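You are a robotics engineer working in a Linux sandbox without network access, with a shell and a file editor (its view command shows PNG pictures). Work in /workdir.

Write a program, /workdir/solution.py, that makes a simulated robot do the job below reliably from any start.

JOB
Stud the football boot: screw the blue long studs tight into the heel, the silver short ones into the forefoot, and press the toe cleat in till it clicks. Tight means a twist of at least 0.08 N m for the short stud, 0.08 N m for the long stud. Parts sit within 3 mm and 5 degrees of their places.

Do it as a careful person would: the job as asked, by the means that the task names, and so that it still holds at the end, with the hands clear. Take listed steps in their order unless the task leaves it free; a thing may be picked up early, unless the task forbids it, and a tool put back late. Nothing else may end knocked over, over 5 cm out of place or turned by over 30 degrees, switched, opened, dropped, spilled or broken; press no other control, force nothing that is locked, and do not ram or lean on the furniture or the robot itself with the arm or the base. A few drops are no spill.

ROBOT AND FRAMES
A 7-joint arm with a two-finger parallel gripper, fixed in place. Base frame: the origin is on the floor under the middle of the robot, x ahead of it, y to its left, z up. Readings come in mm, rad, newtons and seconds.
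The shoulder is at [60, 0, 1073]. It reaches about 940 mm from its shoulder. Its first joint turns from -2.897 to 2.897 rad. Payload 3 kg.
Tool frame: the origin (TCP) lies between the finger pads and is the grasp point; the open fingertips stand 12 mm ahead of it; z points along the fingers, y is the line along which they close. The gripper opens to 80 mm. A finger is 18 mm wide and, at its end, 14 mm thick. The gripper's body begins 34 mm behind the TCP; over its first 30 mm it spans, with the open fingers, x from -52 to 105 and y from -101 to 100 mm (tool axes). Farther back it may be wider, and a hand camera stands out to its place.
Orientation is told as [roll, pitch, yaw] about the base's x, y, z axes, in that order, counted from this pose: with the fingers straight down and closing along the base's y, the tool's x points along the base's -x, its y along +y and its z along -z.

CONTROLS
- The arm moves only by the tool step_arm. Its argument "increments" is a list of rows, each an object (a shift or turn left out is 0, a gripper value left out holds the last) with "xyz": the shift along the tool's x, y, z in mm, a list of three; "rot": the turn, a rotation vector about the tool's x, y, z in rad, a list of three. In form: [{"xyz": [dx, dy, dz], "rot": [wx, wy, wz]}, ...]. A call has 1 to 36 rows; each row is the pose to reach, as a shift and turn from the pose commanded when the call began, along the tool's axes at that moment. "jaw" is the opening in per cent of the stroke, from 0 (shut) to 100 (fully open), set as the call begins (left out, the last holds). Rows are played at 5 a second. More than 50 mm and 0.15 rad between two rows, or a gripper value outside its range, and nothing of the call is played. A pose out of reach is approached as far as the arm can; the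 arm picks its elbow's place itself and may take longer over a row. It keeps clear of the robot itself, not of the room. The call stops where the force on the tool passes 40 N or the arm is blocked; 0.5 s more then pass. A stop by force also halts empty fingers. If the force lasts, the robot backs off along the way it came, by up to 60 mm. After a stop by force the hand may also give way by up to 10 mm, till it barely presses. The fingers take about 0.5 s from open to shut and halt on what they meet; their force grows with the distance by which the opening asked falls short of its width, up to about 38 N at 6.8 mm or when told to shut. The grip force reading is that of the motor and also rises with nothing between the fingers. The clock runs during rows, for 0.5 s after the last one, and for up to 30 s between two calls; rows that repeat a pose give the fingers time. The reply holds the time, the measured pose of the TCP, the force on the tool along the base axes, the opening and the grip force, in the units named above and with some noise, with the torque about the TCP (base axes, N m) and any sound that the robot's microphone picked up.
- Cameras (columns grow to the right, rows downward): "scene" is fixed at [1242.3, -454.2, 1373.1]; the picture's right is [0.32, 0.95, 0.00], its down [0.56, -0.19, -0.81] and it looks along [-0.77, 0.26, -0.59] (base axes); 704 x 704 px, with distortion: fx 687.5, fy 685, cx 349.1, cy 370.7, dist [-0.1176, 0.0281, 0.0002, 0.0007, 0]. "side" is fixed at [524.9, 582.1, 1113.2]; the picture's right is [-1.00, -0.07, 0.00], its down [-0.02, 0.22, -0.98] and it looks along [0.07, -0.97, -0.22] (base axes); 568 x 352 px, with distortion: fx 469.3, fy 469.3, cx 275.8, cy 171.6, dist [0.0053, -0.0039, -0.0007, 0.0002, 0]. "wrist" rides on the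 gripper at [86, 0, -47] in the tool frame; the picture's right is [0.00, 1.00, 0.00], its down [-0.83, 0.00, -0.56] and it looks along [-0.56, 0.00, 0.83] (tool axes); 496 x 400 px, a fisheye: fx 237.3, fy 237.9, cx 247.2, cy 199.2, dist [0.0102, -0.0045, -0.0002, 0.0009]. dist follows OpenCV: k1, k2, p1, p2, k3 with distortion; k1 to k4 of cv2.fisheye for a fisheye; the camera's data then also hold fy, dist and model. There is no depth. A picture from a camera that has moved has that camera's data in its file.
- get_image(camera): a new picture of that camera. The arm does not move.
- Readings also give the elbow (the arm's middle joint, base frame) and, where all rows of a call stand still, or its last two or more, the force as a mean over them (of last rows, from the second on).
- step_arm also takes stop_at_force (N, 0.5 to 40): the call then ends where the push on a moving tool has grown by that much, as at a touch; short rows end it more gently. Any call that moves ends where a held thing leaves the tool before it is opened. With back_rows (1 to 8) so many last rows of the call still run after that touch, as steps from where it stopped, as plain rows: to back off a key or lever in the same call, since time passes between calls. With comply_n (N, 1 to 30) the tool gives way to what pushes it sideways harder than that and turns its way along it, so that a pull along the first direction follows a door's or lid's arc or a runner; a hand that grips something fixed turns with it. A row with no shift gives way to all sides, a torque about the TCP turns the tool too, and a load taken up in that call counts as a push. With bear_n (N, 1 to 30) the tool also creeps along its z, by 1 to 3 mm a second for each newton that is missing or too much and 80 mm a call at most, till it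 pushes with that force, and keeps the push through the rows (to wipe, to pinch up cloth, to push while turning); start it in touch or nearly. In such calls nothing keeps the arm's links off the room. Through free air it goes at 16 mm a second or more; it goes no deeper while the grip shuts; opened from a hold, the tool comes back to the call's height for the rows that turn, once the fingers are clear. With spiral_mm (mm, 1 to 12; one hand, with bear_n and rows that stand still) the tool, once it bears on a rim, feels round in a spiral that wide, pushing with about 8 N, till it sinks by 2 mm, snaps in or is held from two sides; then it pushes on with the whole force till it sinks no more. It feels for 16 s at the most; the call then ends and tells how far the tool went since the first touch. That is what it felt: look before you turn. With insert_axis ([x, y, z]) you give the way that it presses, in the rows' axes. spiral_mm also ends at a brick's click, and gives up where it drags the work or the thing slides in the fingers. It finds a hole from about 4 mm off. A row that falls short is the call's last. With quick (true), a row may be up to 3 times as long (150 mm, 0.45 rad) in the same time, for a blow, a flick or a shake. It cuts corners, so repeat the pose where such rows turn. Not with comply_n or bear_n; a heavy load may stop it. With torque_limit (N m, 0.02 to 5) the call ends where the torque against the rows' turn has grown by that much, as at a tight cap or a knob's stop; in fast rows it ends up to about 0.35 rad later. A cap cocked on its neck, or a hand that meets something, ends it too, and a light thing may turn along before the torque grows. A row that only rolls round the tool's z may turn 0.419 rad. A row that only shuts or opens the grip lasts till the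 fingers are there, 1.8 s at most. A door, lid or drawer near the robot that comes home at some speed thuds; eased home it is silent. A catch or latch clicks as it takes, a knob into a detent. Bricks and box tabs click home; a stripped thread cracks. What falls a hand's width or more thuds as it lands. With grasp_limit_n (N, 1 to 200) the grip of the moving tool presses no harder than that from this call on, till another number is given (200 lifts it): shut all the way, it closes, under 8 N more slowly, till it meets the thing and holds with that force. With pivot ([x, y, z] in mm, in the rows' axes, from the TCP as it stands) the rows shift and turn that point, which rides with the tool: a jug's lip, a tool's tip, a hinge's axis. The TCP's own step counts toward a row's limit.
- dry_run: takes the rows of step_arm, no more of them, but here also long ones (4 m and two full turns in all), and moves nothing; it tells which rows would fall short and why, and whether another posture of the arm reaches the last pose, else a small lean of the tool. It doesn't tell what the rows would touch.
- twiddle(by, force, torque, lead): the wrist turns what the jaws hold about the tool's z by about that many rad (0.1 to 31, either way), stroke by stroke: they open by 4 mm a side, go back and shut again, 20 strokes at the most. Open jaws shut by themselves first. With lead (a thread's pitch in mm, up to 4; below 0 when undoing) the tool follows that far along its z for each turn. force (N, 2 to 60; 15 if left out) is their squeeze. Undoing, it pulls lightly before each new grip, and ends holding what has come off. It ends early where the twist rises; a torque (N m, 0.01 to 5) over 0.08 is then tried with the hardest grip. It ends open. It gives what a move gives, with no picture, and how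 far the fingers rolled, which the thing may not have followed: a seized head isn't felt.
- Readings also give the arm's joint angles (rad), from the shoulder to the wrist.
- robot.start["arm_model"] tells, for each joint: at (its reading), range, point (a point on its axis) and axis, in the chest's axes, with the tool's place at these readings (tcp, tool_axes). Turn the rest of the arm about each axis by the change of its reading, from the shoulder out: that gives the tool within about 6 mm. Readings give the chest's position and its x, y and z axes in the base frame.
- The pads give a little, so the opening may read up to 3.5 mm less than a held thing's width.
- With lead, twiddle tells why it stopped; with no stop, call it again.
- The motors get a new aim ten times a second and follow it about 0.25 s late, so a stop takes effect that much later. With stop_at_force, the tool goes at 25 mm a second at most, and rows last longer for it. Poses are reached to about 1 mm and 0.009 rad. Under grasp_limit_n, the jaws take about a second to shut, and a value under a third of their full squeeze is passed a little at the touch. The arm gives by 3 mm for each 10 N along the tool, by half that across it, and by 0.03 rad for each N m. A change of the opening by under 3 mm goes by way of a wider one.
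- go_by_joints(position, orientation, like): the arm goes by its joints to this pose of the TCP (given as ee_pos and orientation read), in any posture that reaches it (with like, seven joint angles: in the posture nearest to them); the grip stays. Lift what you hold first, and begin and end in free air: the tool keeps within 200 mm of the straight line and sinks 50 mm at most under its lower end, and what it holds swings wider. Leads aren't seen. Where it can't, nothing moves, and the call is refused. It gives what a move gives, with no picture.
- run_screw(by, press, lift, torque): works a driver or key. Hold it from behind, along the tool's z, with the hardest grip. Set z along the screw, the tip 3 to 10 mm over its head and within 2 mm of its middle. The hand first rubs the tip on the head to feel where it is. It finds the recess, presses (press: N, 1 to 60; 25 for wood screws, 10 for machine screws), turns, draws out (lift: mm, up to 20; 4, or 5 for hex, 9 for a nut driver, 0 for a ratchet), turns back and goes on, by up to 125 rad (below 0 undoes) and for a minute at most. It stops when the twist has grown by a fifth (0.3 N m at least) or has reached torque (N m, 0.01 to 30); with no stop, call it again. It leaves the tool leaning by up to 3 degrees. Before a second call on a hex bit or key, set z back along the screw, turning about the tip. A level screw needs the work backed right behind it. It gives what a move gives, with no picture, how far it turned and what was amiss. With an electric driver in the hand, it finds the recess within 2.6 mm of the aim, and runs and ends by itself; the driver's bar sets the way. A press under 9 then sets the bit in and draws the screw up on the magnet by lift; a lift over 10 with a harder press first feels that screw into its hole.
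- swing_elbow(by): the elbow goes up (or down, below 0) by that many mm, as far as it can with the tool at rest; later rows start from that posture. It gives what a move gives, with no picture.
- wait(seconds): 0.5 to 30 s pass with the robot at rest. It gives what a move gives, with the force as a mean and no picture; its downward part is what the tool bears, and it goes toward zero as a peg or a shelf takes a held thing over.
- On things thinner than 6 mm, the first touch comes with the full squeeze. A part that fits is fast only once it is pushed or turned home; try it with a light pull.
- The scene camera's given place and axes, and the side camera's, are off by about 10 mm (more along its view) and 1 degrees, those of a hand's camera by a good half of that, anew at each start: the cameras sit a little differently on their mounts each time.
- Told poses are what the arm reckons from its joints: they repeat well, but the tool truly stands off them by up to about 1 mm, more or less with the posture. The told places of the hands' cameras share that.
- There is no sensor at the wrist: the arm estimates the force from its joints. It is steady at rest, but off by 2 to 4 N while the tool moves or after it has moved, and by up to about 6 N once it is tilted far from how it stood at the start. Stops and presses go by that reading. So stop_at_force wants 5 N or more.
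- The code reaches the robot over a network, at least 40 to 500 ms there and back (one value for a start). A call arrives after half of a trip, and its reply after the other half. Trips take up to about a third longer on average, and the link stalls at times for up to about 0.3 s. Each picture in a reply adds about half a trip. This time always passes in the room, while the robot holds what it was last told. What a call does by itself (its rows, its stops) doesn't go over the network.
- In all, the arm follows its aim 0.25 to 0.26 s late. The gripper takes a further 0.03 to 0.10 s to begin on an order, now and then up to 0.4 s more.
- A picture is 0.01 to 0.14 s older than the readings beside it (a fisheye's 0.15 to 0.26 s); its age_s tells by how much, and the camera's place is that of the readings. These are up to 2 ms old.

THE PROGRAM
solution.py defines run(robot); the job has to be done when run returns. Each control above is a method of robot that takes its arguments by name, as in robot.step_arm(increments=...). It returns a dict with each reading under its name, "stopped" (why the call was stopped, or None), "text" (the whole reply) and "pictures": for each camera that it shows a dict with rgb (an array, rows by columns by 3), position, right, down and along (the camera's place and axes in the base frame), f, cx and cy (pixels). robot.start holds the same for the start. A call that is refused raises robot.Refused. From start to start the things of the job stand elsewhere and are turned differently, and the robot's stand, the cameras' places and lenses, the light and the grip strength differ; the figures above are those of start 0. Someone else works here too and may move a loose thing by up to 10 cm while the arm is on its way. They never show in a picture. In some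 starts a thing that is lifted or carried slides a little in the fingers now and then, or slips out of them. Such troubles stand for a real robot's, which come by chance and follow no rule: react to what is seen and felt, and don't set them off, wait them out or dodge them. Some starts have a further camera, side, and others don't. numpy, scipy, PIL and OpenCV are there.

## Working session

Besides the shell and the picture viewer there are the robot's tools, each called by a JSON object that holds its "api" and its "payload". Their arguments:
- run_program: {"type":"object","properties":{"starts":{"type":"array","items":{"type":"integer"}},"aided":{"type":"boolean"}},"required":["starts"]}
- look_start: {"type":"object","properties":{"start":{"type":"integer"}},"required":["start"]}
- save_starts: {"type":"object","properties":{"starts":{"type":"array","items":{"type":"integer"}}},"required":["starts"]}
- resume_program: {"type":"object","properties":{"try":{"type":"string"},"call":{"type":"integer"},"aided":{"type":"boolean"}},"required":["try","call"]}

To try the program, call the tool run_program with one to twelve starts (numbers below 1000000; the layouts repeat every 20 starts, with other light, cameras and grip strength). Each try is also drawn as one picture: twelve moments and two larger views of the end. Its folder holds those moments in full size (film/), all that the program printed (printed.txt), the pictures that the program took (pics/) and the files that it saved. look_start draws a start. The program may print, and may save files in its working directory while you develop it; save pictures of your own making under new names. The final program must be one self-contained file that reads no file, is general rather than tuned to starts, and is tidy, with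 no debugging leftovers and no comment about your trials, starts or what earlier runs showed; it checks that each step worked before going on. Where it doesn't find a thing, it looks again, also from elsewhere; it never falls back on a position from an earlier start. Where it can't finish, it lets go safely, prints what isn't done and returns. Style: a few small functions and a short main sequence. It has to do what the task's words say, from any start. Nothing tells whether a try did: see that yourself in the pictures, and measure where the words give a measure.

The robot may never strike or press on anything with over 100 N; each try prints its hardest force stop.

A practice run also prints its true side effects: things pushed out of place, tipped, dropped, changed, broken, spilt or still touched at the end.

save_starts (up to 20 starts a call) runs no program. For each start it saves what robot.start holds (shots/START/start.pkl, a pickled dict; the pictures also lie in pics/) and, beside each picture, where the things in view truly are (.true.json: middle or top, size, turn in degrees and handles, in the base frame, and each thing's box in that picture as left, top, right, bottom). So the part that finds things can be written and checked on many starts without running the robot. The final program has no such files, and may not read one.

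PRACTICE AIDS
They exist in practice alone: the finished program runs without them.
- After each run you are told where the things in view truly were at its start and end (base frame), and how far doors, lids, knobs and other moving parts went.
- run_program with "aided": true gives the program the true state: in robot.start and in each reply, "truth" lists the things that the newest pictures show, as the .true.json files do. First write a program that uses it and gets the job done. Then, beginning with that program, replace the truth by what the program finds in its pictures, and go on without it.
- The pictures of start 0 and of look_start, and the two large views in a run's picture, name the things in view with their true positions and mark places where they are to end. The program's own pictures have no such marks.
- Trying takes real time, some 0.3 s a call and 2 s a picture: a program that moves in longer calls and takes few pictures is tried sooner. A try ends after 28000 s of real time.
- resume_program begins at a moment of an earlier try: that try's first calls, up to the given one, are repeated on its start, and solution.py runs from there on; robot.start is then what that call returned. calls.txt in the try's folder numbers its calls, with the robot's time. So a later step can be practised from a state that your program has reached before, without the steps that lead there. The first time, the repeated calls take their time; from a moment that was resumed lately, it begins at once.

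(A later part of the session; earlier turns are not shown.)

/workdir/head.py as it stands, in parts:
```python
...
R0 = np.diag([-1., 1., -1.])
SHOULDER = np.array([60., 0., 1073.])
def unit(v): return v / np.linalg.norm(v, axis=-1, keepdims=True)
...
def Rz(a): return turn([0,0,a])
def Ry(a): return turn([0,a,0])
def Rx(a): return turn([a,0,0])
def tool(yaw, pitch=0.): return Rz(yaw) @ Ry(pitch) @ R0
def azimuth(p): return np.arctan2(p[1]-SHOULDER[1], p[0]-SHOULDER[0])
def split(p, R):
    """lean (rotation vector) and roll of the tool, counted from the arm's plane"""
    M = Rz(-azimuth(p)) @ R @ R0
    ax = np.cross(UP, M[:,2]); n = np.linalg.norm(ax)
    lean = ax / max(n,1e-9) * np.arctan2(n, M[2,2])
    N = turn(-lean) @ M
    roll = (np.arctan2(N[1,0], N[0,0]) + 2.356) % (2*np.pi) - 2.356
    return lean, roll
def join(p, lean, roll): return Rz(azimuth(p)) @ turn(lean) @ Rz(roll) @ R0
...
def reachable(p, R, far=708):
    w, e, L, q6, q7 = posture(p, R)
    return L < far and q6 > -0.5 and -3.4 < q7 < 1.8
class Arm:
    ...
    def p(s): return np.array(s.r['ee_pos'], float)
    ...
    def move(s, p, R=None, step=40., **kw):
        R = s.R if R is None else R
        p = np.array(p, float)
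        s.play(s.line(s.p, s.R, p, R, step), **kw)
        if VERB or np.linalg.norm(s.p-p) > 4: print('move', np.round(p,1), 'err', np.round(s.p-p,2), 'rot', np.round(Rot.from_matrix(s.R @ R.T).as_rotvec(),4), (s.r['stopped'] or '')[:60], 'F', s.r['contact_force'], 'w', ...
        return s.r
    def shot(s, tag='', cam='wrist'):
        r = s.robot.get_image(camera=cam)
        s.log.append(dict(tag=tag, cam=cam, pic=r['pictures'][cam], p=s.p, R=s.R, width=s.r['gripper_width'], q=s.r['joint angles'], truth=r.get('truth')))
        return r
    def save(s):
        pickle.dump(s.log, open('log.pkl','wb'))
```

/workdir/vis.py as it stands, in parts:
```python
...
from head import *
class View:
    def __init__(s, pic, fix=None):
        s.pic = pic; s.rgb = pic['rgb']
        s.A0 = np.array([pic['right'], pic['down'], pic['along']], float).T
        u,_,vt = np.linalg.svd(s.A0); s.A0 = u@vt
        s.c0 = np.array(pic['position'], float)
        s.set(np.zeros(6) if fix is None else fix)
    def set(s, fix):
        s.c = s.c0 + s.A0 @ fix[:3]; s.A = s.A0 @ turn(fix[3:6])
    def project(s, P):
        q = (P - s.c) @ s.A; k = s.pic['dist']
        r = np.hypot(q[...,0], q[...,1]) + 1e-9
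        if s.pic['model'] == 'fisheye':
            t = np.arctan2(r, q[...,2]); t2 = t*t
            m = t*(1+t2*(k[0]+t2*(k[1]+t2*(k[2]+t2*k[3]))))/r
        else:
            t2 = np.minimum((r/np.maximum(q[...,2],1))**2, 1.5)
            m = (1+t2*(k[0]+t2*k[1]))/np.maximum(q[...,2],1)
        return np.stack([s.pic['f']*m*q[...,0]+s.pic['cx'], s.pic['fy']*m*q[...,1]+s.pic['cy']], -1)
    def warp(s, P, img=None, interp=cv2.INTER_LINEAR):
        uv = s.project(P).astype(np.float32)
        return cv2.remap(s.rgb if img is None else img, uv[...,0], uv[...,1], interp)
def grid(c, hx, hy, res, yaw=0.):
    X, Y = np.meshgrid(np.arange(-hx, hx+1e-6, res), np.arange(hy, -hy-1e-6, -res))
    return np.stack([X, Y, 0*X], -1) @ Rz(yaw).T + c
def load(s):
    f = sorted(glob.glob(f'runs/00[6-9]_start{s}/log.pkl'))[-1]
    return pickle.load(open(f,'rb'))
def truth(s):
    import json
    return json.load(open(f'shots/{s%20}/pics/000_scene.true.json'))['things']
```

View /workdir/v/a.png

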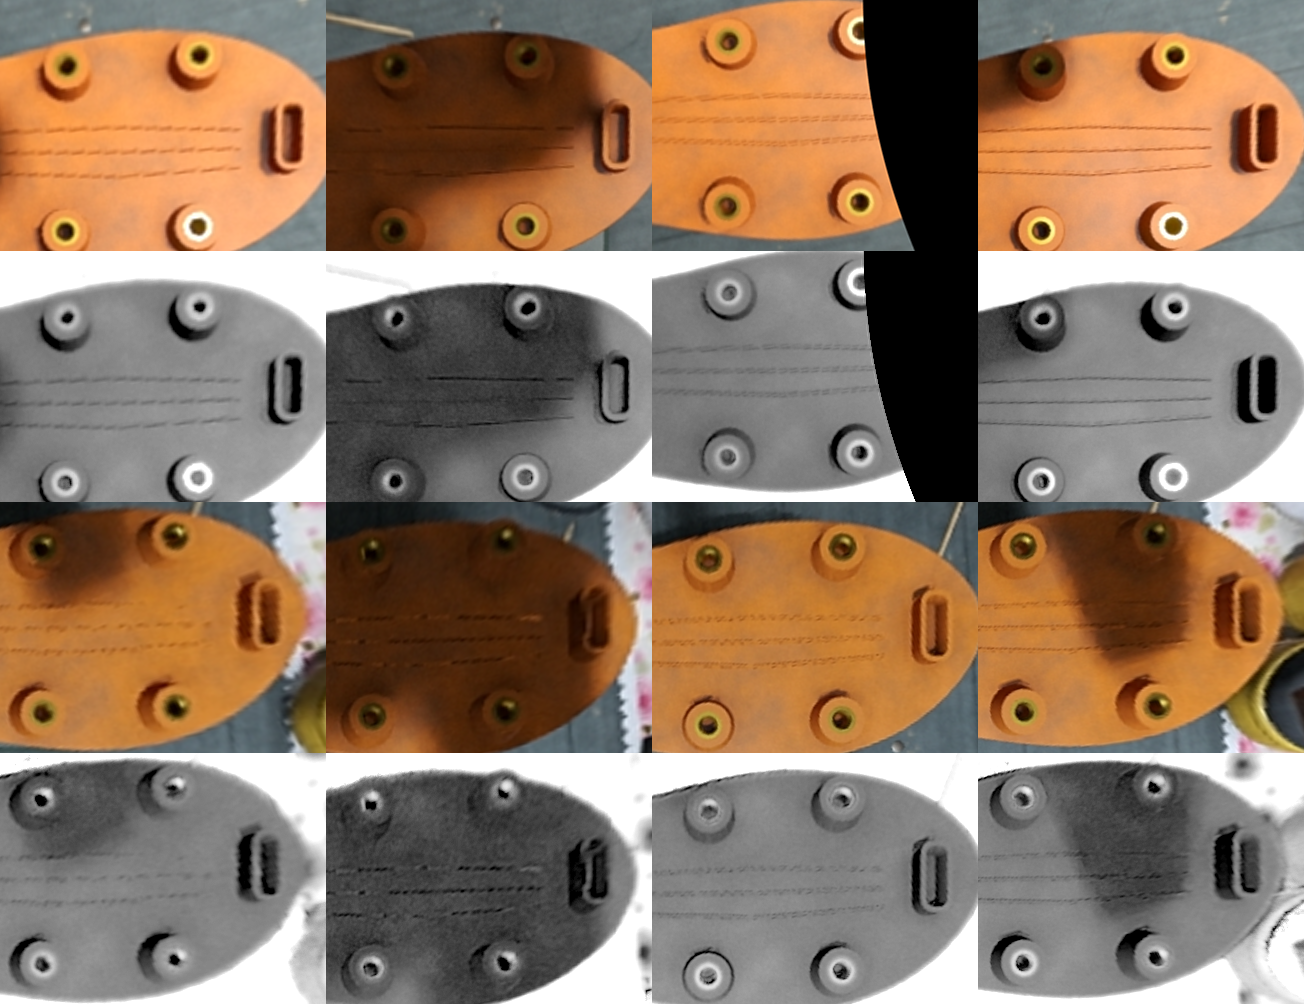

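```bash
cd /workdir; cat > cal.py <<'E'
from vis import *
from scipy.optimize import least_squares
import sys
SOCK = np.array([[-85,27,0],[-85,-27,0],[20,33,0],[20,-33,0],[73,33,0],[73,-33,0.]])
def edge_field(img, s1=0.8, s2=2.5, eps=0.012):
    L = cv2.GaussianBlur(np.log(img.astype(np.float32)+20), (0,0), s1)
    gx, gy = cv2.Sobel(L,-1,1,0)/8, cv2.Sobel(L,-1,0,1)/8
    xx, yy, xy = (gx*gx).mean(2), (gy*gy).mean(2), (gx*gy).mean(2)
    n = cv2.GaussianBlur(xx+yy,(0,0),s2) + eps**2
    return np.dstack([(xx-yy)/n, 2*xy/n])
def ring_response(view, G, res, radii=(5.3,)):
    w = view.warp(G, interp=cv2.INTER_CUBIC)
    F = edge_field(w, 0.5/res, 1.5/res, 0.015*res)
    k = np.arange(-8/res, 8/res+.1)*res; X,Y = np.meshgrid(k,k); r=np.hypot(X,Y); a=np.arctan2(Y,X)
    ring = sum(np.exp(-((r-q)/0.45)**2) for q in radii); ring/=ring.sum()
    S = cv2.filter2D(F[...,0],-1,ring*np.cos(2*a)) + cv2.filter2D(F[...,1],-1,ring*np.sin(2*a))
    return S, w
def peak(S, i, j, n):
    i0,j0=max(i-n,1),max(j-n,1)
    sub=S[i0:min(i+n+1,S.shape[0]-1), j0:min(j+n+1,S.shape[1]-1)]
    a,b=np.unravel_index(sub.argmax(), sub.shape); i,j=i0+a,j0+b
    f=lambda l,c,r: 0.5*(l-r)/min(l-2*c+r,-1e-6)
    return i+np.clip(f(*S[i-1:i+2,j]),-1,1), j+np.clip(f(*S[i,j-1:j+2]),-1,1), S[i,j]
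def sockets(view, c, yaw, reach=20, res=0.5, radii=(5.3,)):
    G = grid(c, 130, 70, res, yaw)
    S,w = ring_response(view, G, res, radii)
    D = cv2.dilate(S, np.ones((7,7)))
    n=int(reach/res)
    ij = np.round(np.c_[70-SOCK[:,1], 130+SOCK[:,0]]/res).astype(int)
    tot = sum(D[i-n:i+n+1, j-n:j+n+1] for i,j in ij)
    di,dj = np.array(np.unravel_index(tot.argmax(), tot.shape))-n
    out=[]
    for k,(i,j) in enumerate(ij):
        a,b,v = peak(S,i+di,j+dj,int(5/res))
        P = c + Rz(yaw)@[b*res-130, 70-a*res, 0]
        out.append((k, view.project(P), v))
    return out
def calibrate(s, verbose=False, radii=(5.3,), intr=False):
    L=[l for l in load(s) if l['tag']=='boot']; b=truth(s)[0]
    V=[View(l['pic']) for l in L]
    c=np.array([*b['centre'][:2],865.]); yaw=np.radians(b['yaw'])
    x=np.r_[np.zeros(6), (c+SOCK@Rz(yaw).T).ravel(), 0,0,0]
    base=[dict(v.pic) for v in V]
    for it in range(2):
        obs=[[o for o in sockets(v,c,yaw,20 if it==0 else 4,radii=radii) if o[2]>0.35] for v in V]
        def f(x):
            r=[]
            for v,o,p0 in zip(V,obs,base):
                v.set(x[:6])
                if intr: v.pic=dict(p0, f=p0['f']*(1+x[24]/100), fy=p0['fy']*(1+x[24]/100), cx=p0['cx']+x[25], cy=p0['cy']+x[26])
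                if o: r.append((v.project(x[6:24].reshape(6,3)[[a[0] for a in o]])-[a[1] for a in o]).ravel())
            return np.concatenate(r+[x[24:]*0.01])
        sol=least_squares(f,x,loss='soft_l1',f_scale=0.5,x_scale=np.r_[1,1,1,.005,.005,.005,np.ones(21)]); x=sol.x; r=f(x)
        P=x[6:24].reshape(6,3); c[2]=P[:,2].mean()
    if verbose:
        print(s,'fix',x[:3].round(2),np.degrees(x[3:6]).round(2),x[24:].round(2),'n',len(r)//2,'med',np.median(np.abs(r)).round(2),'rms',r.std().round(2), 'score', np.median([a[2] for o in obs for a in o]).round(2))
        print(((P-[*c[:2],0])@Rz(yaw)).round(1).tolist())
    return x[:6], P
if __name__=='__main__':
    for s in (0,17):
        for rad in [(4.6,),(5.0,),(5.4,),(3.0,),(3.4,),(3.2,5.)]:
            print(rad); calibrate(s,True,rad)
        calibrate(s,True,(5.,),True)
E
time python3 cal.py
```

```text
(4.6,)
0 fix [0.26 5.38 2.3 ] [ 0.    0.65 -0.92] [0. 0. 0.] n 61 med 0.72 rms 2.25 score 0.95
[[-90.3, 25.2, 861.3], [-90.0, -28.4, 861.2], [18.2, 31.8, 863.6], [18.7, -36.0, 863.6], [72.4, 36.6, 863.6], [73.2, -32.8, 865.0]]
(5.0,)
0 fix [-0.59  4.83  2.19] [-0.13  0.7  -0.4 ] [0. 0. 0.] n 61 med 0.56 rms 2.14 score 0.86
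[[-90.1, 25.7, 861.8], [-89.7, -28.0, 862.1], [18.6, 32.0, 863.7], [19.0, -35.8, 863.5], [73.9, 35.6, 861.8], [73.0, -33.2, 865.3]]
(5.4,)
0 fix [0.32 5.39 4.88] [ 0.18  0.59 -0.49] [0. 0. 0.] n 60 med 0.64 rms 1.98 score 0.7
[[-89.0, 24.8, 862.1], [-88.5, -27.8, 862.5], [18.9, 31.0, 861.9], [17.1, -35.4, 862.6], [71.2, 32.7, 861.5], [71.1, -33.9, 860.0]]
(3.0,)
0 fix [1.44 5.39 3.94] [ 0.1   0.26 -0.82] [0. 0. 0.] n 60 med 0.34 rms 1.41 score 1.56
[[-87.7, 23.5, 862.2], [-88.4, -28.2, 860.3], [19.0, 31.7, 861.5], [19.4, -35.5, 861.8], [72.4, 36.2, 862.4], [73.0, -32.9, 862.4]]
(3.4,)
0 fix [1.29 6.03 3.09] [ 0.22  0.25 -0.56] [0. 0. 0.] n 60 med 0.42 rms 1.44 score 1.52
[[-88.1, 24.5, 862.3], [-88.7, -28.1, 861.1], [19.1, 31.8, 861.8], [19.2, -35.7, 862.0], [73.1, 36.4, 862.2], [72.9, -33.3, 863.0]]
(3.2, 5.0)
0 fix [0.96 5.49 3.84] [0.1 0.1 0.2] [0. 0. 0.] n 60 med 0.32 rms 1.58 score 0.9
[[-88.6, 26.3, 862.3], [-88.9, -26.7, 862.9], [19.6, 31.3, 861.8], [18.8, -35.9, 862.4], [73.1, 35.0, 862.5], [72.7, -34.1, 862.3]]
0 fix [0.42 4.77 1.21] [ 0.46  1.46 -0.24] [ 0.77  4.44 -2.4 ] n 61 med 0.59 rms 2.26 score 0.84
[[-89.6, 25.8, 862.0], [-89.7, -27.6, 861.9], [18.5, 31.6, 863.8], [18.6, -36.0, 863.2], [74.8, 35.2, 860.9], [72.6, -33.3, 865.5]]
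(4.6,)
17 fix [-4.53  1.63  0.58] [-0.56  0.84  0.34] [0. 0. 0.] n 59 med 0.5 rms 0.89 score 1.12
[[-90.6, 26.7, 863.0], [-91.1, -26.5, 863.1], [18.6, 33.2, 862.6], [18.5, -34.6, 863.0], [73.0, 37.9, 862.8], [73.3, -32.2, 863.1]]
(5.0,)
17 fix [-3.33  1.47  0.81] [-0.57  0.43  0.24] [0. 0. 0.] n 59 med 0.49 rms 0.85 score 1.0
[[-90.5, 26.6, 862.9], [-90.4, -26.3, 864.1], [18.8, 33.3, 862.5], [18.6, -34.6, 863.5], [72.7, 37.8, 862.8], [73.4, -32.2, 863.0]]
(5.4,)
17 fix [-3.82  1.9   1.83] [-0.44  0.52  0.21] [0. 0. 0.] n 59 med 0.52 rms 1.68 score 0.87
[[-90.0, 26.3, 862.8], [-88.8, -26.1, 863.1], [18.7, 33.2, 862.1], [18.5, -34.2, 861.9], [72.0, 37.3, 862.9], [73.0, -32.1, 862.8]]
(3.0,)
17 fix [-4.39  2.81  1.46] [-0.23  0.71  0.37] [0. 0. 0.] n 59 med 0.36 rms 0.97 score 1.25
[[-89.9, 25.4, 862.9], [-90.2, -27.4, 862.7], [17.8, 31.7, 862.4], [17.9, -35.5, 863.5], [72.4, 36.1, 862.2], [71.7, -33.3, 863.2]]
(3.4,)
17 fix [-4.06  2.12  1.89] [-0.35  0.64  0.33] [0. 0. 0.] n 59 med 0.41 rms 1.01 score 1.25
[[-89.9, 25.4, 861.6], [-90.1, -27.3, 862.1], [18.2, 31.8, 862.2], [17.7, -35.1, 863.6], [71.2, 36.0, 863.2], [71.3, -32.9, 863.6]]
(3.2, 5.0)
17 fix [-3.72  2.73  0.67] [-0.29  0.53  0.41] [0. 0. 0.] n 59 med 0.36 rms 0.67 score 0.92
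[[-90.3, 26.0, 863.7], [-90.8, -27.2, 862.9], [18.3, 32.5, 863.5], [18.3, -35.7, 863.0], [72.0, 36.8, 863.8], [71.9, -33.1, 863.7]]
17 fix [-4.38  0.85 -1.72] [ 0.19 -0.74  0.2 ] [ 1.55 -6.05 -3.65] n 59 med 0.43 rms 0.87 score 0.99
[[-90.6, 26.9, 862.5], [-90.6, -26.2, 863.1], [18.8, 33.3, 862.2], [18.5, -34.6, 863.2], [72.8, 37.4, 862.4], [73.0, -32.1, 863.0]]
real	0m53.931s
user	0m33.925s
sys	0m4.157s
```

```bash
cd /workdir; cat > z.py <<'E'
from cal import *
rows=[]
for s in (0,17):
    fix,P=calibrate(s,False,(3.2,5.))
    L=[l for l in load(s) if l['tag']=='boot']
    for k in (0,3,4):
        ims=[]
        for l in L:
            v=View(l['pic'],fix)
            w=v.warp(grid(P[k],10,10,1/7.),interp=cv2.INTER_CUBIC)[:,:,::-1].astype(float)
            w=np.clip(w*200/(np.percentile(w[...,2],80)+1),0,255).astype(np.uint8).copy()
            for r in (2.5,3.5,5,8): 
                for a in range(0,360,45): cv2.circle(w,(int(round(70+7*r*np.cos(np.radians(a)))),int(round(70+7*r*np.sin(np.radians(a))))),0,(255,255,0),1)
            ims.append(w)
        rows.append(np.hstack(ims))
cv2.imwrite('v/a.png',np.vstack(rows))
E
python3 z.py
```

```text
(no output)
```

View /workdir/v/a.png

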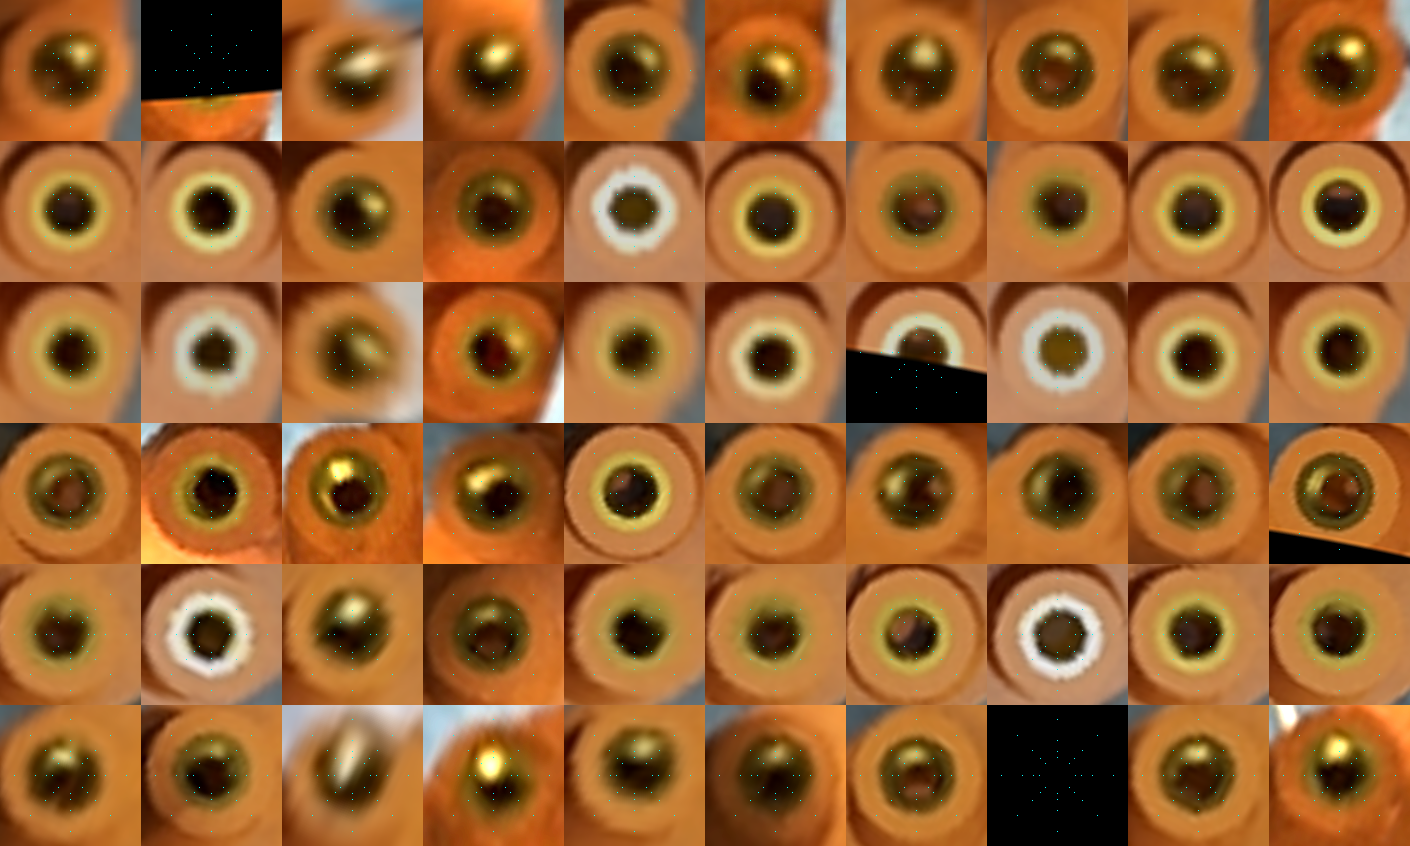

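```bash
cd /workdir; cat > z.py <<'E'
from vis import *
S=np.array([[-90.3,26.3,0],[-90.3,-27,0],[18.4,32.3,0],[18.4,-35.3,0],[72.5,36.6,0],[72.5,-33,0],[108,0,0]])
for s in range(20):
    T=truth(s); b=T[0]
    P=np.array([*b['centre'][:2],0])+S@Rz(np.radians(b['yaw'])).T
    r=np.hypot(P[:,0]-60,P[:,1])
    pr=[(round(np.hypot(t['centre'][0]-60,t['centre'][1])),t['tilt']) for t in T[1:8]]
    print(s,r.round().astype(int).tolist(), [p for p in pr if p[0]>760])
E
python3 z.py
```

```text
0 [733, 682, 717, 650, 717, 647, 679] [(802, 0), (794, 180), (832, 107)]
1 [475, 496, 576, 598, 628, 648, 671] []
2 [484, 494, 592, 602, 645, 655, 685] []
3 [560, 575, 665, 681, 718, 733, 760] []
4 [577, 543, 505, 455, 475, 420, 425] []
5 [761, 750, 658, 642, 607, 589, 563] []
6 [704, 657, 766, 712, 801, 748, 796] [(793, 0), (782, 0)]
7 [736, 696, 679, 622, 656, 595, 608] []
8 [651, 704, 678, 741, 696, 760, 745] []
9 [623, 659, 707, 747, 750, 788, 799] [(784, 90), (790, 0), (831, 0)]
10 [703, 705, 594, 597, 540, 543, 505] []
11 [600, 591, 707, 698, 761, 752, 791] []
12 [667, 716, 715, 772, 743, 799, 793] [(832, 122), (791, 0), (771, 0)]
13 [527, 490, 612, 572, 657, 619, 666] []
14 [811, 822, 703, 719, 649, 666, 623] [(872, 90), (767, 0), (769, 0)]
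15 [542, 522, 645, 624, 697, 677, 720] [(808, 0), (780, 90)]
16 [721, 686, 650, 600, 620, 566, 570] [(773, 107), (851, 90)]
17 [644, 620, 744, 718, 795, 770, 814] []
18 [490, 492, 599, 601, 653, 655, 689] []
19 [646, 613, 736, 699, 783, 747, 794] []
```

```bash
cd /workdir
python3 - <<'E'
import re
h=open('head.py').read()
v=open('vis.py').read(); v=v[v.index('class View'):v.index('def load')]
c=open('cal.py').read(); c=c[c.index('SOCK ='):c.index('def calibrate')]
extra='''
from scipy.optimize import least_squares
def calib(a, c, yaw):
    V=[]; d=np.radians
    for roll, pitch, side, t in [(-90,0,0,(40,0,110)), (0,0,0,(10,0,130)), (0,-28,0,(0,0,110)), (0,0,25,(20,0,120)), (0,0,-25,(20,0,120)), (90,0,0,(40,0,110)), (180,0,0,(60,0,110)), (180,28,0,(40,0,120))]:
        R = Rz(azimuth(c)+d(roll)) @ Ry(d(pitch)) @ Rx(d(side)) @ R0
        p = c - R @ np.array(t, float)
        while not reachable(p, R, 700): p -= 5*unit(p-SHOULDER)*[1,1,0]
        a.move(p, R, jaw=100); V.append(View(a.shot('boot')['pictures']['wrist']))
    x=np.r_[np.zeros(6), (c+SOCK@Rz(yaw).T).ravel()]
    for it in range(2):
        obs=[[o for o in sockets(v,c,yaw,20 if it==0 else 4,radii=(3.7,5.3)) if o[2]>0.35] for v in V]
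        def f(x):
            r=[]
            for v,o in zip(V,obs):
                v.set(x[:6])
                if o: r.append((v.project(x[6:24].reshape(6,3)[[a[0] for a in o]])-[a[1] for a in o]).ravel())
            return np.concatenate(r)
        x=least_squares(f,x,loss='soft_l1',f_scale=0.5,x_scale=np.r_[1,1,1,.005,.005,.005,np.ones(18)]).x; r=f(x)
        P=x[6:24].reshape(6,3); c[2]=P[:,2].mean()
    print('fix',x[:6].round(3),np.median(np.abs(r)).round(2), P.round(1).tolist())
    return x[:6], P
def brief(r): return ' | '.join(l for l in r['text'].split('\\n') if not l.startswith(('chest','elbow','joint')))
def settle(a,p,R):
    a.move(p,R)
    for k in range(2):
        if np.linalg.norm(a.p-p)>0.3 or Rot.from_matrix(a.R@R.T).magnitude()>0.004: a.move(p,R)
    print('settled', (a.p-p).round(2), Rot.from_matrix(a.R@R.T).as_rotvec().round(3), k)
'''
open('exp_base.py','w').write(h+v+c+extra)
E
cat exp_base.py > solution.py; cat >> solution.py <<'E'
def run(robot):
    a = Arm(robot); T = robot.start['truth']; d=np.radians
    c = np.array([*T[0]['centre'][:2], 863.]); yaw = d(T[0]['yaw'])
    fix, P = calib(a, c, yaw)
    for t, S in ((T[5], P[0]), (T[2], P[2])):
        q = np.array(t['centre'], float)
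        y = d(t['yaw']) + np.pi/2; az = azimuth(q)
        y = az + (y-az+d(30)) % d(60) - d(30)
        R = tool(y)
        a.move([*a.p[:2], 930]); a.move([*q[:2], 930], R, jaw=40); a.move([*q[:2], 770], R)
        settle(a, np.array([*q[:2], 738.7]), R); a.shot('pre')
        print(brief(a.move(a.p, R, jaw=0)))
        a.move([*q[:2], 770], R); a.shot('held'); a.move([*q[:2], 930], R)
        R = tool(azimuth(S)+d(45))
        a.move([*S[:2], 930], R); settle(a, S+[0,0,13+5.5+4], R); a.shot('hover')
        print(brief(a.move(S+[0,0,10], R, step=1, stop_at_force=5))); a.shot('in')
        print('depth', a.p-S)
        for k in range(4):
            a.r = robot.twiddle(by=15, lead=0.8, torque=0.15); print(brief(a.r)); a.shot('tw')
            if a.r['stopped']: break
        a.move(a.p+[0,0,40], jaw=50); a.shot('after')
        print([x for x in a.log[-1]['truth'] if 'stud' in x['name'] and x['centre'][2]>800])
    a.save()
E
```

```text
(no output)
```

{"api": "run_program", "payload": {"starts": [3], "aided": true}}

```text
start 3: the program ran to its end; ended at 86 s after 61 calls; force stops 4, the hardest at 46 N; side effects: none; picture: runs/007_start3/film.png
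truly, at the start (base frame, mm): football boot middle [80.0, 654.0, 792.0], turned 102.0 degrees; short stud middle [229.0, 681.0, 729.0], turned 89.0 degrees; short stud middle [352.0, 559.0, 729.0], turned -49.0 degrees; short stud middle [264.0, 682.0, 729.0], turned 23.0 degrees; short stud middle [374.0, 677.0, 729.0], turned 47.0 degrees; long stud middle [277.0, 560.0, 732.0], turned 101.0 degrees; long stud middle [443.0, 556.0, 728.0], turned 43.0 degrees; toe cleat middle [333.0, 676.0, 730.0], turned 61.0 degrees
truly, at the end (base frame, mm): football boot middle [80.0, 654.0, 792.0], turned 102.0 degrees; short stud middle [229.0, 681.0, 729.0], turned 89.0 degrees; short stud middle [348.0, 564.0, 728.0], turned -50.0 degrees; short stud middle [264.0, 682.0, 729.0], turned 23.0 degrees; short stud middle [374.0, 680.0, 729.0], turned 41.0 degrees; long stud middle [288.0, 539.0, 728.0], turned -44.0 degrees; long stud middle [443.0, 556.0, 728.0], turned 43.0 degrees; toe cleat middle [332.0, 680.0, 730.0], turned 70.0 degrees; bamboo lacing stick middle [-125.0, 870.0, 722.0], turned 155.0 degrees; stud block middle [340.0, 620.0, 731.0], turned 3.0 degrees; cream polishing rag middle [133.0, 1022.0, 726.0], its own corners [[107.0, 943.0, 723.0], [108.0, 945.0, 729.0], [96.0, 1094.0, 729.0], [94.0, 1092.0, 723.0]], 55% lying open; black canvas shoe middle [31.0, 1057.0, 764.0], turned -101.0 degrees
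truly, parts that move: shoe cleaner spray trigger turns from 0 (shut) to 20 (open) degrees: -0 at the start, -0 to -0 on the way, -0 at the end
ist_torque: [0.03, 0.01, 0.1] | gripper_width: 0.0 | gripper_force: 19.8 | stops so far: 2, the hardest at 46 N | stopped in row 13: the force on the tool changed by as much as was asked; the commanded pose now lies on the row's line, as far along as the tool got
depth [ 0.12779591 -0.16184388 13.67090417]
clock: 56.8 | ee_pos: [71.5, 561.8, 877.3] | orientation: [0.002, 0.006, 2.334] | contact_force: [-1.4, 1.4, 1.1] | mean force: [-1.06, 1.21, 0.47] | wrist_torque: [-0.06, -0.01, 0.18] | gripper_width: 0.0 | gripper_force: 19.3 | stops so far: 2, the hardest at 46 N | fingers rolled: 0.0 | strokes: 0 | stopped: the jaws are shut, and hold nothing
[]
move [352.  559.  738.7] err [-0.8  0.8  9.6] rot [0.0002 0.0028 0.0034] stopped in row 1: the force on the tool passed its limit at  F [-1.2, -3.0, 1.3] w 30.6 t 65.5
move [352.  559.  738.7] err [-0.5  1.5  9.2] rot [0.0166 0.0053 0.0075]  F [-5.9, -6.8, 19.4] w 30.6 t 66.4
move [352.  559.  738.7] err [-1.3  3.6  9.2] rot [0.022  0.0007 0.0065] stopped in row 1: the force on the tool passed its limit at  F [-2.0, -1.6, 4.5] w 31.0 t 67.6
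settled [-1.3  3.6  9.2] [0.022 0.001 0.007] 1
clock: 68.9 | ee_pos: [350.8, 563.3, 750.5] | orientation: [0.0, 0.003, 0.716] | contact_force: [-4.4, 2.6, 8.8] | wrist_torque: [-0.16, 0.01, -0.06] | gripper_width: 0.0 | gripper_force: 19.2 | stops so far: 4, the hardest at 46 N
move [352. 559. 770.] err [ 0.6 -1.5 -3.7] rot [-0.0056  0.0004 -0.0006]  F [-1.8, 1.8, -0.4] w 0.0 t 69.8
settled [-0.54  0.38  0.41] [-0.004 -0.002 -0.001] 1
move [ 43.2 666.3 873.1] err [-0.44  0.48  4.41] rot [0.0028 0.0001 0.0067] stopped in row 13: the force on the tool changed by as much  F [-2.0, 2.0, -0.7] w 0.0 t 81.9
clock: 81.9 | ee_pos: [42.8, 666.8, 877.5] | orientation: [-0.002, -0.002, 2.388] | contact_force: [-2.0, 2.0, -0.7] | wrist_torque: [0.08, -0.08, 0.02] | gripper_width: 0.0 | gripper_force: 19.6 | stops so far: 4, the hardest at 46 N | stopped in row 13: the force on the tool changed by as much as was asked; the commanded pose now lies on the row's line, as far along as the tool got
depth [-0.44220301  0.4807622  14.40943369]
clock: 84.4 | ee_pos: [42.9, 666.8, 877.5] | orientation: [-0.002, -0.002, 2.388] | contact_force: [-2.3, 2.1, -1.1] | mean force: [-2.36, 2.09, -1.04] | wrist_torque: [0.05, -0.07, 0.02] | gripper_width: 0.0 | gripper_force: 19.9 | stops so far: 4, the hardest at 46 N | fingers rolled: 0.0 | strokes: 0 | stopped: the jaws are shut, and hold nothing
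[]
```

```bash
cd /workdir; sed -i 's/^        R = tool(y)/        R = tool(d(93))/' solution.py; sed -i "s/if not l.startswith(('chest','elbow','joint')))/if not l.startswith(('chest','elbow','joint','stops so','mean f'))).replace('; the commanded pose now lies on the row\\\\'s line, as far along as the tool got','')/" solution.py exp_base.py; grep -n "def brief" solution.py
```

```text
147:def brief(r): return ' | '.join(l for l in r['text'].split('\n') if not l.startswith(('chest','elbow','joint','stops so','mean f'))).replace('; the commanded pose now lies on the row\'s line, as far along as the tool got','')
```

{"api": "run_program", "payload": {"starts": [3], "aided": true}}

```text
start 3: the program ran to its end; ended at 237 s after 65 calls; force stops 0; side effects: none; picture: runs/008_start3/film.png
truly, at the start (base frame, mm): football boot middle [80.0, 654.0, 792.0], turned 102.0 degrees; short stud middle [229.0, 681.0, 729.0], turned 89.0 degrees; short stud middle [352.0, 559.0, 729.0], turned -49.0 degrees; short stud middle [264.0, 682.0, 729.0], turned 23.0 degrees; short stud middle [374.0, 677.0, 729.0], turned 47.0 degrees; long stud middle [277.0, 560.0, 732.0], turned 101.0 degrees; long stud middle [443.0, 556.0, 728.0], turned 43.0 degrees; toe cleat middle [333.0, 676.0, 730.0], turned 61.0 degrees
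truly, at the end (base frame, mm): football boot middle [80.0, 654.0, 792.0], turned 102.0 degrees; short stud middle [229.0, 681.0, 729.0], turned 89.0 degrees; short stud middle [427.0, 518.0, 729.0], turned 75.0 degrees; short stud middle [264.0, 682.0, 729.0], turned 23.0 degrees; short stud middle [374.0, 677.0, 729.0], turned 47.0 degrees; long stud middle [72.0, 561.0, 871.0], turned 166.0 degrees; long stud middle [443.0, 556.0, 728.0], turned 43.0 degrees; toe cleat middle [333.0, 676.0, 730.0], turned 61.0 degrees; bamboo lacing stick middle [-125.0, 870.0, 722.0], turned 155.0 degrees; stud block middle [330.0, 620.0, 731.0], turned 0.0 degrees; cream polishing rag middle [133.0, 1022.0, 726.0], its own corners [[107.0, 943.0, 723.0], [108.0, 945.0, 729.0], [96.0, 1094.0, 729.0], [94.0, 1092.0, 723.0]], 55% lying open; black canvas shoe middle [31.0, 1057.0, 764.0], turned -101.0 degrees
truly, parts that move: shoe cleaner spray trigger turns from 0 (shut) to 20 (open) degrees: -0 at the start, -0 to -0 on the way, -0 at the end
 17.6 | gripper_force: 24.5
settled [-0.71 -0.09 -0.09] [-0.006  0.006  0.003] 1
move [ 71.5 561.1 874.8] err [ 0.09 -0.09  8.21] rot [ 0.0022  0.0049 -0.0037] stopped in row 6: the force on the tool changed by as much a F [-1.2, 0.5, -0.2] w 15.5 t 50.4
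clock: 50.4 | ee_pos: [71.6, 561.0, 883.0] | orientation: [0.002, -0.005, 2.332] | contact_force: [-1.2, 0.5, -0.2] | wrist_torque: [0.16, -0.02, 0.32] | gripper_width: 15.5 | gripper_force: 25.5 | stopped in row 6: the force on the tool changed by as much as was asked
depth [ 0.09363698 -0.09240797 18.21414014]
clock: 108.6 | ee_pos: [71.5, 560.9, 880.5] | orientation: [0.012, 0.009, 3.021] | contact_force: [-0.4, -0.8, -1.1] | wrist_torque: [0.24, 0.04, 0.07] | gripper_width: 25.9 | gripper_force: 0.1 | fingers rolled: 14.992 | strokes: 7
clock: 158.6 | ee_pos: [71.8, 560.7, 878.4] | orientation: [-0.024, 0.002, 0.581] | contact_force: [-0.3, 0.3, -1.0] | wrist_torque: [0.19, 0.16, 0.0] | gripper_width: 25.9 | gripper_force: 0.0 | fingers rolled: 14.992 | strokes: 6
clock: 207.4 | ee_pos: [71.8, 560.7, 877.7] | orientation: [0.012, 0.007, -2.92] | contact_force: [-0.8, -0.3, 0.6] | wrist_torque: [0.14, 0.09, 0.01] | gripper_width: 25.6 | gripper_force: 0.1 | fingers rolled: 7.487 | strokes: 6 | stopped: the twist at the wrist rose to the torque asked for
[{'name': 'long stud', 'centre': [72.0, 561.0, 871.0], 'size': [16.0, 19.0, 24.0], 'yaw': 166.0, 'tilt': 0, 'foot_top_z': [860.0, 883.0]}]
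settled [-0.9 -0.3 -0.4] [ 0.002  0.005 -0.005] 1
clock: 219.9 | ee_pos: [352.3, 558.8, 738.2] | orientation: [-0.004, 0.005, 1.626] | contact_force: [-2.7, 0.3, 1.3] | wrist_torque: [0.18, -0.12, -0.1] | gripper_width: 0.0 | gripper_force: 19.9
settled [ 0.17  0.74 -0.14] [-0.002 -0.005 -0.001] 1
clock: 232.1 | ee_pos: [43.4, 666.3, 877.4] | orientation: [-0.002, -0.007, 2.387] | contact_force: [-1.2, -1.9, -0.3] | wrist_torque: [0.45, 0.23, 0.05] | gripper_width: 0.0 | gripper_force: 19.7 | stopped in row 13: the force on the tool changed by as much as was asked
depth [ 0.26686131 -0.05566991 12.96460382]
clock: 234.6 | ee_pos: [43.4, 666.4, 877.4] | orientation: [-0.002, -0.007, 2.387] | contact_force: [-1.2, -1.7, -1.3] | wrist_torque: [0.43, 0.14, 0.06] | gripper_width: 0.0 | gripper_force: 19.5 | fingers rolled: 0.0 | strokes: 0 | stopped: the jaws are shut, and hold nothing
[{'name': 'long stud', 'centre': [72.0, 561.0, 871.0], 'size': [16.0, 19.0, 24.0], 'yaw': 166.0, 'tilt': 0, 'foot_top_z': [860.0, 883.0]}]
```

```bash
cd /workdir; head -c 3300 runs/008_start3/printed.txt
```

```text
fix [-2.105e+00  1.686e+00  6.930e+00  2.000e-03 -4.000e-03  8.000e-03] 0.18 [[71.5, 561.1, 864.8], [123.8, 571.8, 864.6], [43.1, 666.4, 864.4], [109.7, 680.0, 864.4], [27.4, 718.7, 864.2], [96.4, 733.3, 864.0]]
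settled [ 0.  -0.1 -0.3] [ 0.    -0.005  0.002] 1
clock: 40.1 | ee_pos: [277.2, 559.9, 738.4] | orientation: [0.005, 0.0, 1.624] | contact_force: [-1.1, 1.3, -2.0] | wrist_torque: [0.16, -0.12, 0.0] | gripper_width: 17.6 | gripper_force: 24.5
settled [-0.71 -0.09 -0.09] [-0.006  0.006  0.003] 1
move [ 71.5 561.1 874.8] err [ 0.09 -0.09  8.21] rot [ 0.0022  0.0049 -0.0037] stopped in row 6: the force on the tool changed by as much a F [-1.2, 0.5, -0.2] w 15.5 t 50.4
clock: 50.4 | ee_pos: [71.6, 561.0, 883.0] | orientation: [0.002, -0.005, 2.332] | contact_force: [-1.2, 0.5, -0.2] | wrist_torque: [0.16, -0.02, 0.32] | gripper_width: 15.5 | gripper_force: 25.5 | stopped in row 6: the force on the tool changed by as much as was asked
depth [ 0.09363698 -0.09240797 18.21414014]
clock: 108.6 | ee_pos: [71.5, 560.9, 880.5] | orientation: [0.012, 0.009, 3.021] | contact_force: [-0.4, -0.8, -1.1] | wrist_torque: [0.24, 0.04, 0.07] | gripper_width: 25.9 | gripper_force: 0.1 | fingers rolled: 14.992 | strokes: 7
clock: 158.6 | ee_pos: [71.8, 560.7, 878.4] | orientation: [-0.024, 0.002, 0.581] | contact_force: [-0.3, 0.3, -1.0] | wrist_torque: [0.19, 0.16, 0.0] | gripper_width: 25.9 | gripper_force: 0.0 | fingers rolled: 14.992 | strokes: 6
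clock: 207.4 | ee_pos: [71.8, 560.7, 877.7] | orientation: [0.012, 0.007, -2.92] | contact_force: [-0.8, -0.3, 0.6] | wrist_torque: [0.14, 0.09, 0.01] | gripper_width: 25.6 | gripper_force: 0.1 | fingers rolled: 7.487 | strokes: 6 | stopped: the twist at the wrist rose to the torque asked for
[{'name': 'long stud', 'centre': [72.0, 561.0, 871.0], 'size': [16.0, 19.0, 24.0], 'yaw': 166.0, 'tilt': 0, 'foot_top_z': [860.0, 883.0]}]
settled [-0.9 -0.3 -0.4] [ 0.002  0.005 -0.005] 1
clock: 219.9 | ee_pos: [352.3, 558.8, 738.2] | orientation: [-0.004, 0.005, 1.626] | contact_force: [-2.7, 0.3, 1.3] | wrist_torque: [0.18, -0.12, -0.1] | gripper_width: 0.0 | gripper_force: 19.9
settled [ 0.17  0.74 -0.14] [-0.002 -0.005 -0.001] 1
clock: 232.1 | ee_pos: [43.4, 666.3, 877.4] | orientation: [-0.002, -0.007, 2.387] | contact_force: [-1.2, -1.9, -0.3] | wrist_torque: [0.45, 0.23, 0.05] | gripper_width: 0.0 | gripper_force: 19.7 | stopped in row 13: the force on the tool changed by as much as was asked
depth [ 0.26686131 -0.05566991 12.96460382]
clock: 234.6 | ee_pos: [43.4, 666.4, 877.4] | orientation: [-0.002, -0.007, 2.387] | contact_force: [-1.2, -1.7, -1.3] | wrist_torque: [0.43, 0.14, 0.06] | gripper_width: 0.0 | gripper_force: 19.5 | fingers rolled: 0.0 | strokes: 0 | stopped: the jaws are shut, and hold nothing
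[{'name': 'long stud', 'centre': [72.0, 561.0, 871.0], 'size': [16.0, 19.0, 24.0], 'yaw': 166.0, 'tilt': 0, 'foot_top_z': [860.0, 883.0]}]
```

```bash
cd /workdir
cat > z.py <<'E'
from vis import *
L=pickle.load(open('runs/008_start3/log.pkl','rb'))
L=[l for l in L if l['tag']!='boot'][:10]
print([l['tag'] for l in L])
ims=[cv2.resize(l['pic']['rgb'][235:345,192:302,::-1],None,fx=2.6,fy=2.6,interpolation=cv2.INTER_CUBIC) for l in L]
cv2.imwrite('v/a.png',np.vstack([np.hstack(ims[:5]),np.hstack(ims[5:10])]))
E
python3 z.py
```

```text
['pre', 'held', 'hover', 'in', 'tw', 'tw', 'tw', 'after', 'pre', 'held']
```

View /workdir/v/a.png

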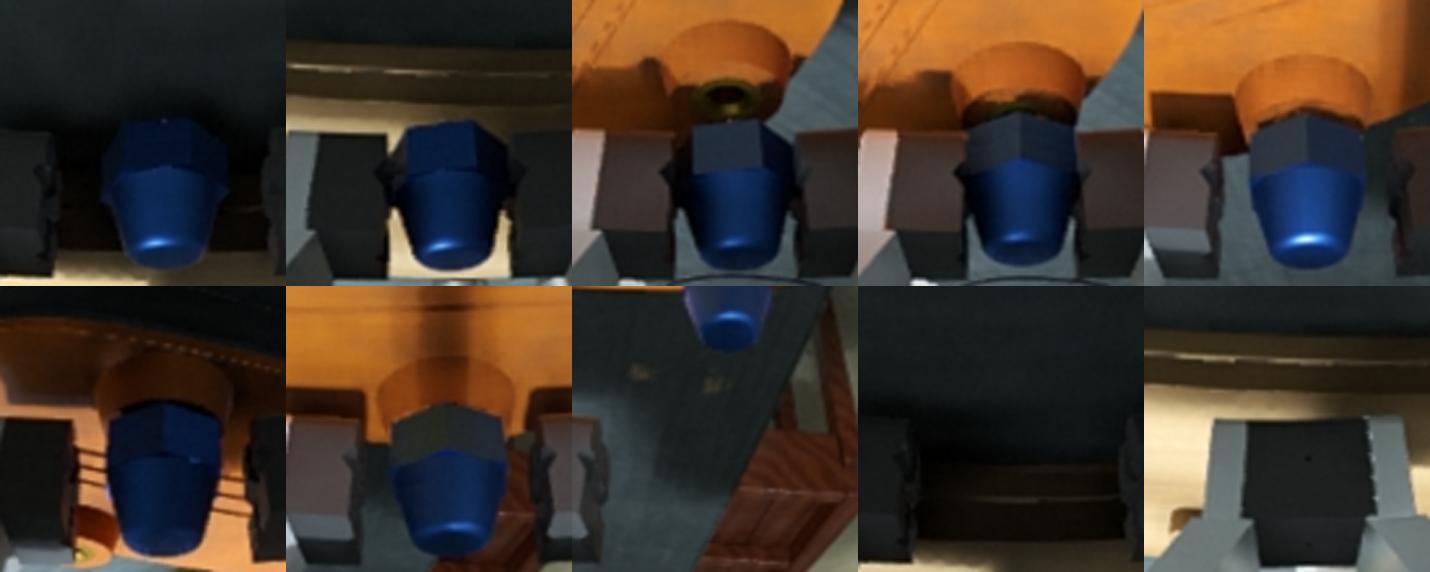

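```bash
cd /workdir; cat > z.py <<'E'
from cal import *
rows=[]; FX={}
for s in (0,17):
    fix,P=calibrate(s,True,(3.7,5.3)); FX[s]=fix
    L=[l for l in load(s) if l['tag']=='survey']
    c=np.mean([t['centre'] for t in truth(s)[1:8]],0); c[2]=731
    W=np.array([View(l['pic'],fix).warp(grid(c,170,170,1.),interp=cv2.INTER_CUBIC)[:,:,::-1] for l in L])
    ims=list(W)+[np.median(W,0).astype(np.uint8), W.max(0)]
    rows+=[np.hstack(ims[:4]),np.hstack(ims[4:])]
pickle.dump(FX,open('fix.pkl','wb'))
cv2.imwrite('v/a.png',np.vstack(rows))
E
python3 z.py
```

```text
0 fix [-0.12  6.06  2.39] [ 0.13  0.59 -0.21] [0. 0. 0.] n 60 med 0.35 rms 1.53 score 0.87
[[-89.5, 25.8, 862.7], [-89.9, -27.6, 862.7], [19.0, 31.8, 862.8], [19.0, -35.9, 863.4], [73.0, 35.9, 863.3], [73.1, -33.6, 863.6]]
17 fix [-4.2   1.87  1.33] [-0.46  0.71  0.24] [0. 0. 0.] n 59 med 0.24 rms 0.42 score 0.98
[[-90.3, 26.0, 863.5], [-90.2, -26.9, 863.5], [18.1, 32.5, 863.6], [18.0, -35.1, 863.5], [72.1, 37.4, 863.5], [71.9, -32.6, 863.8]]
```

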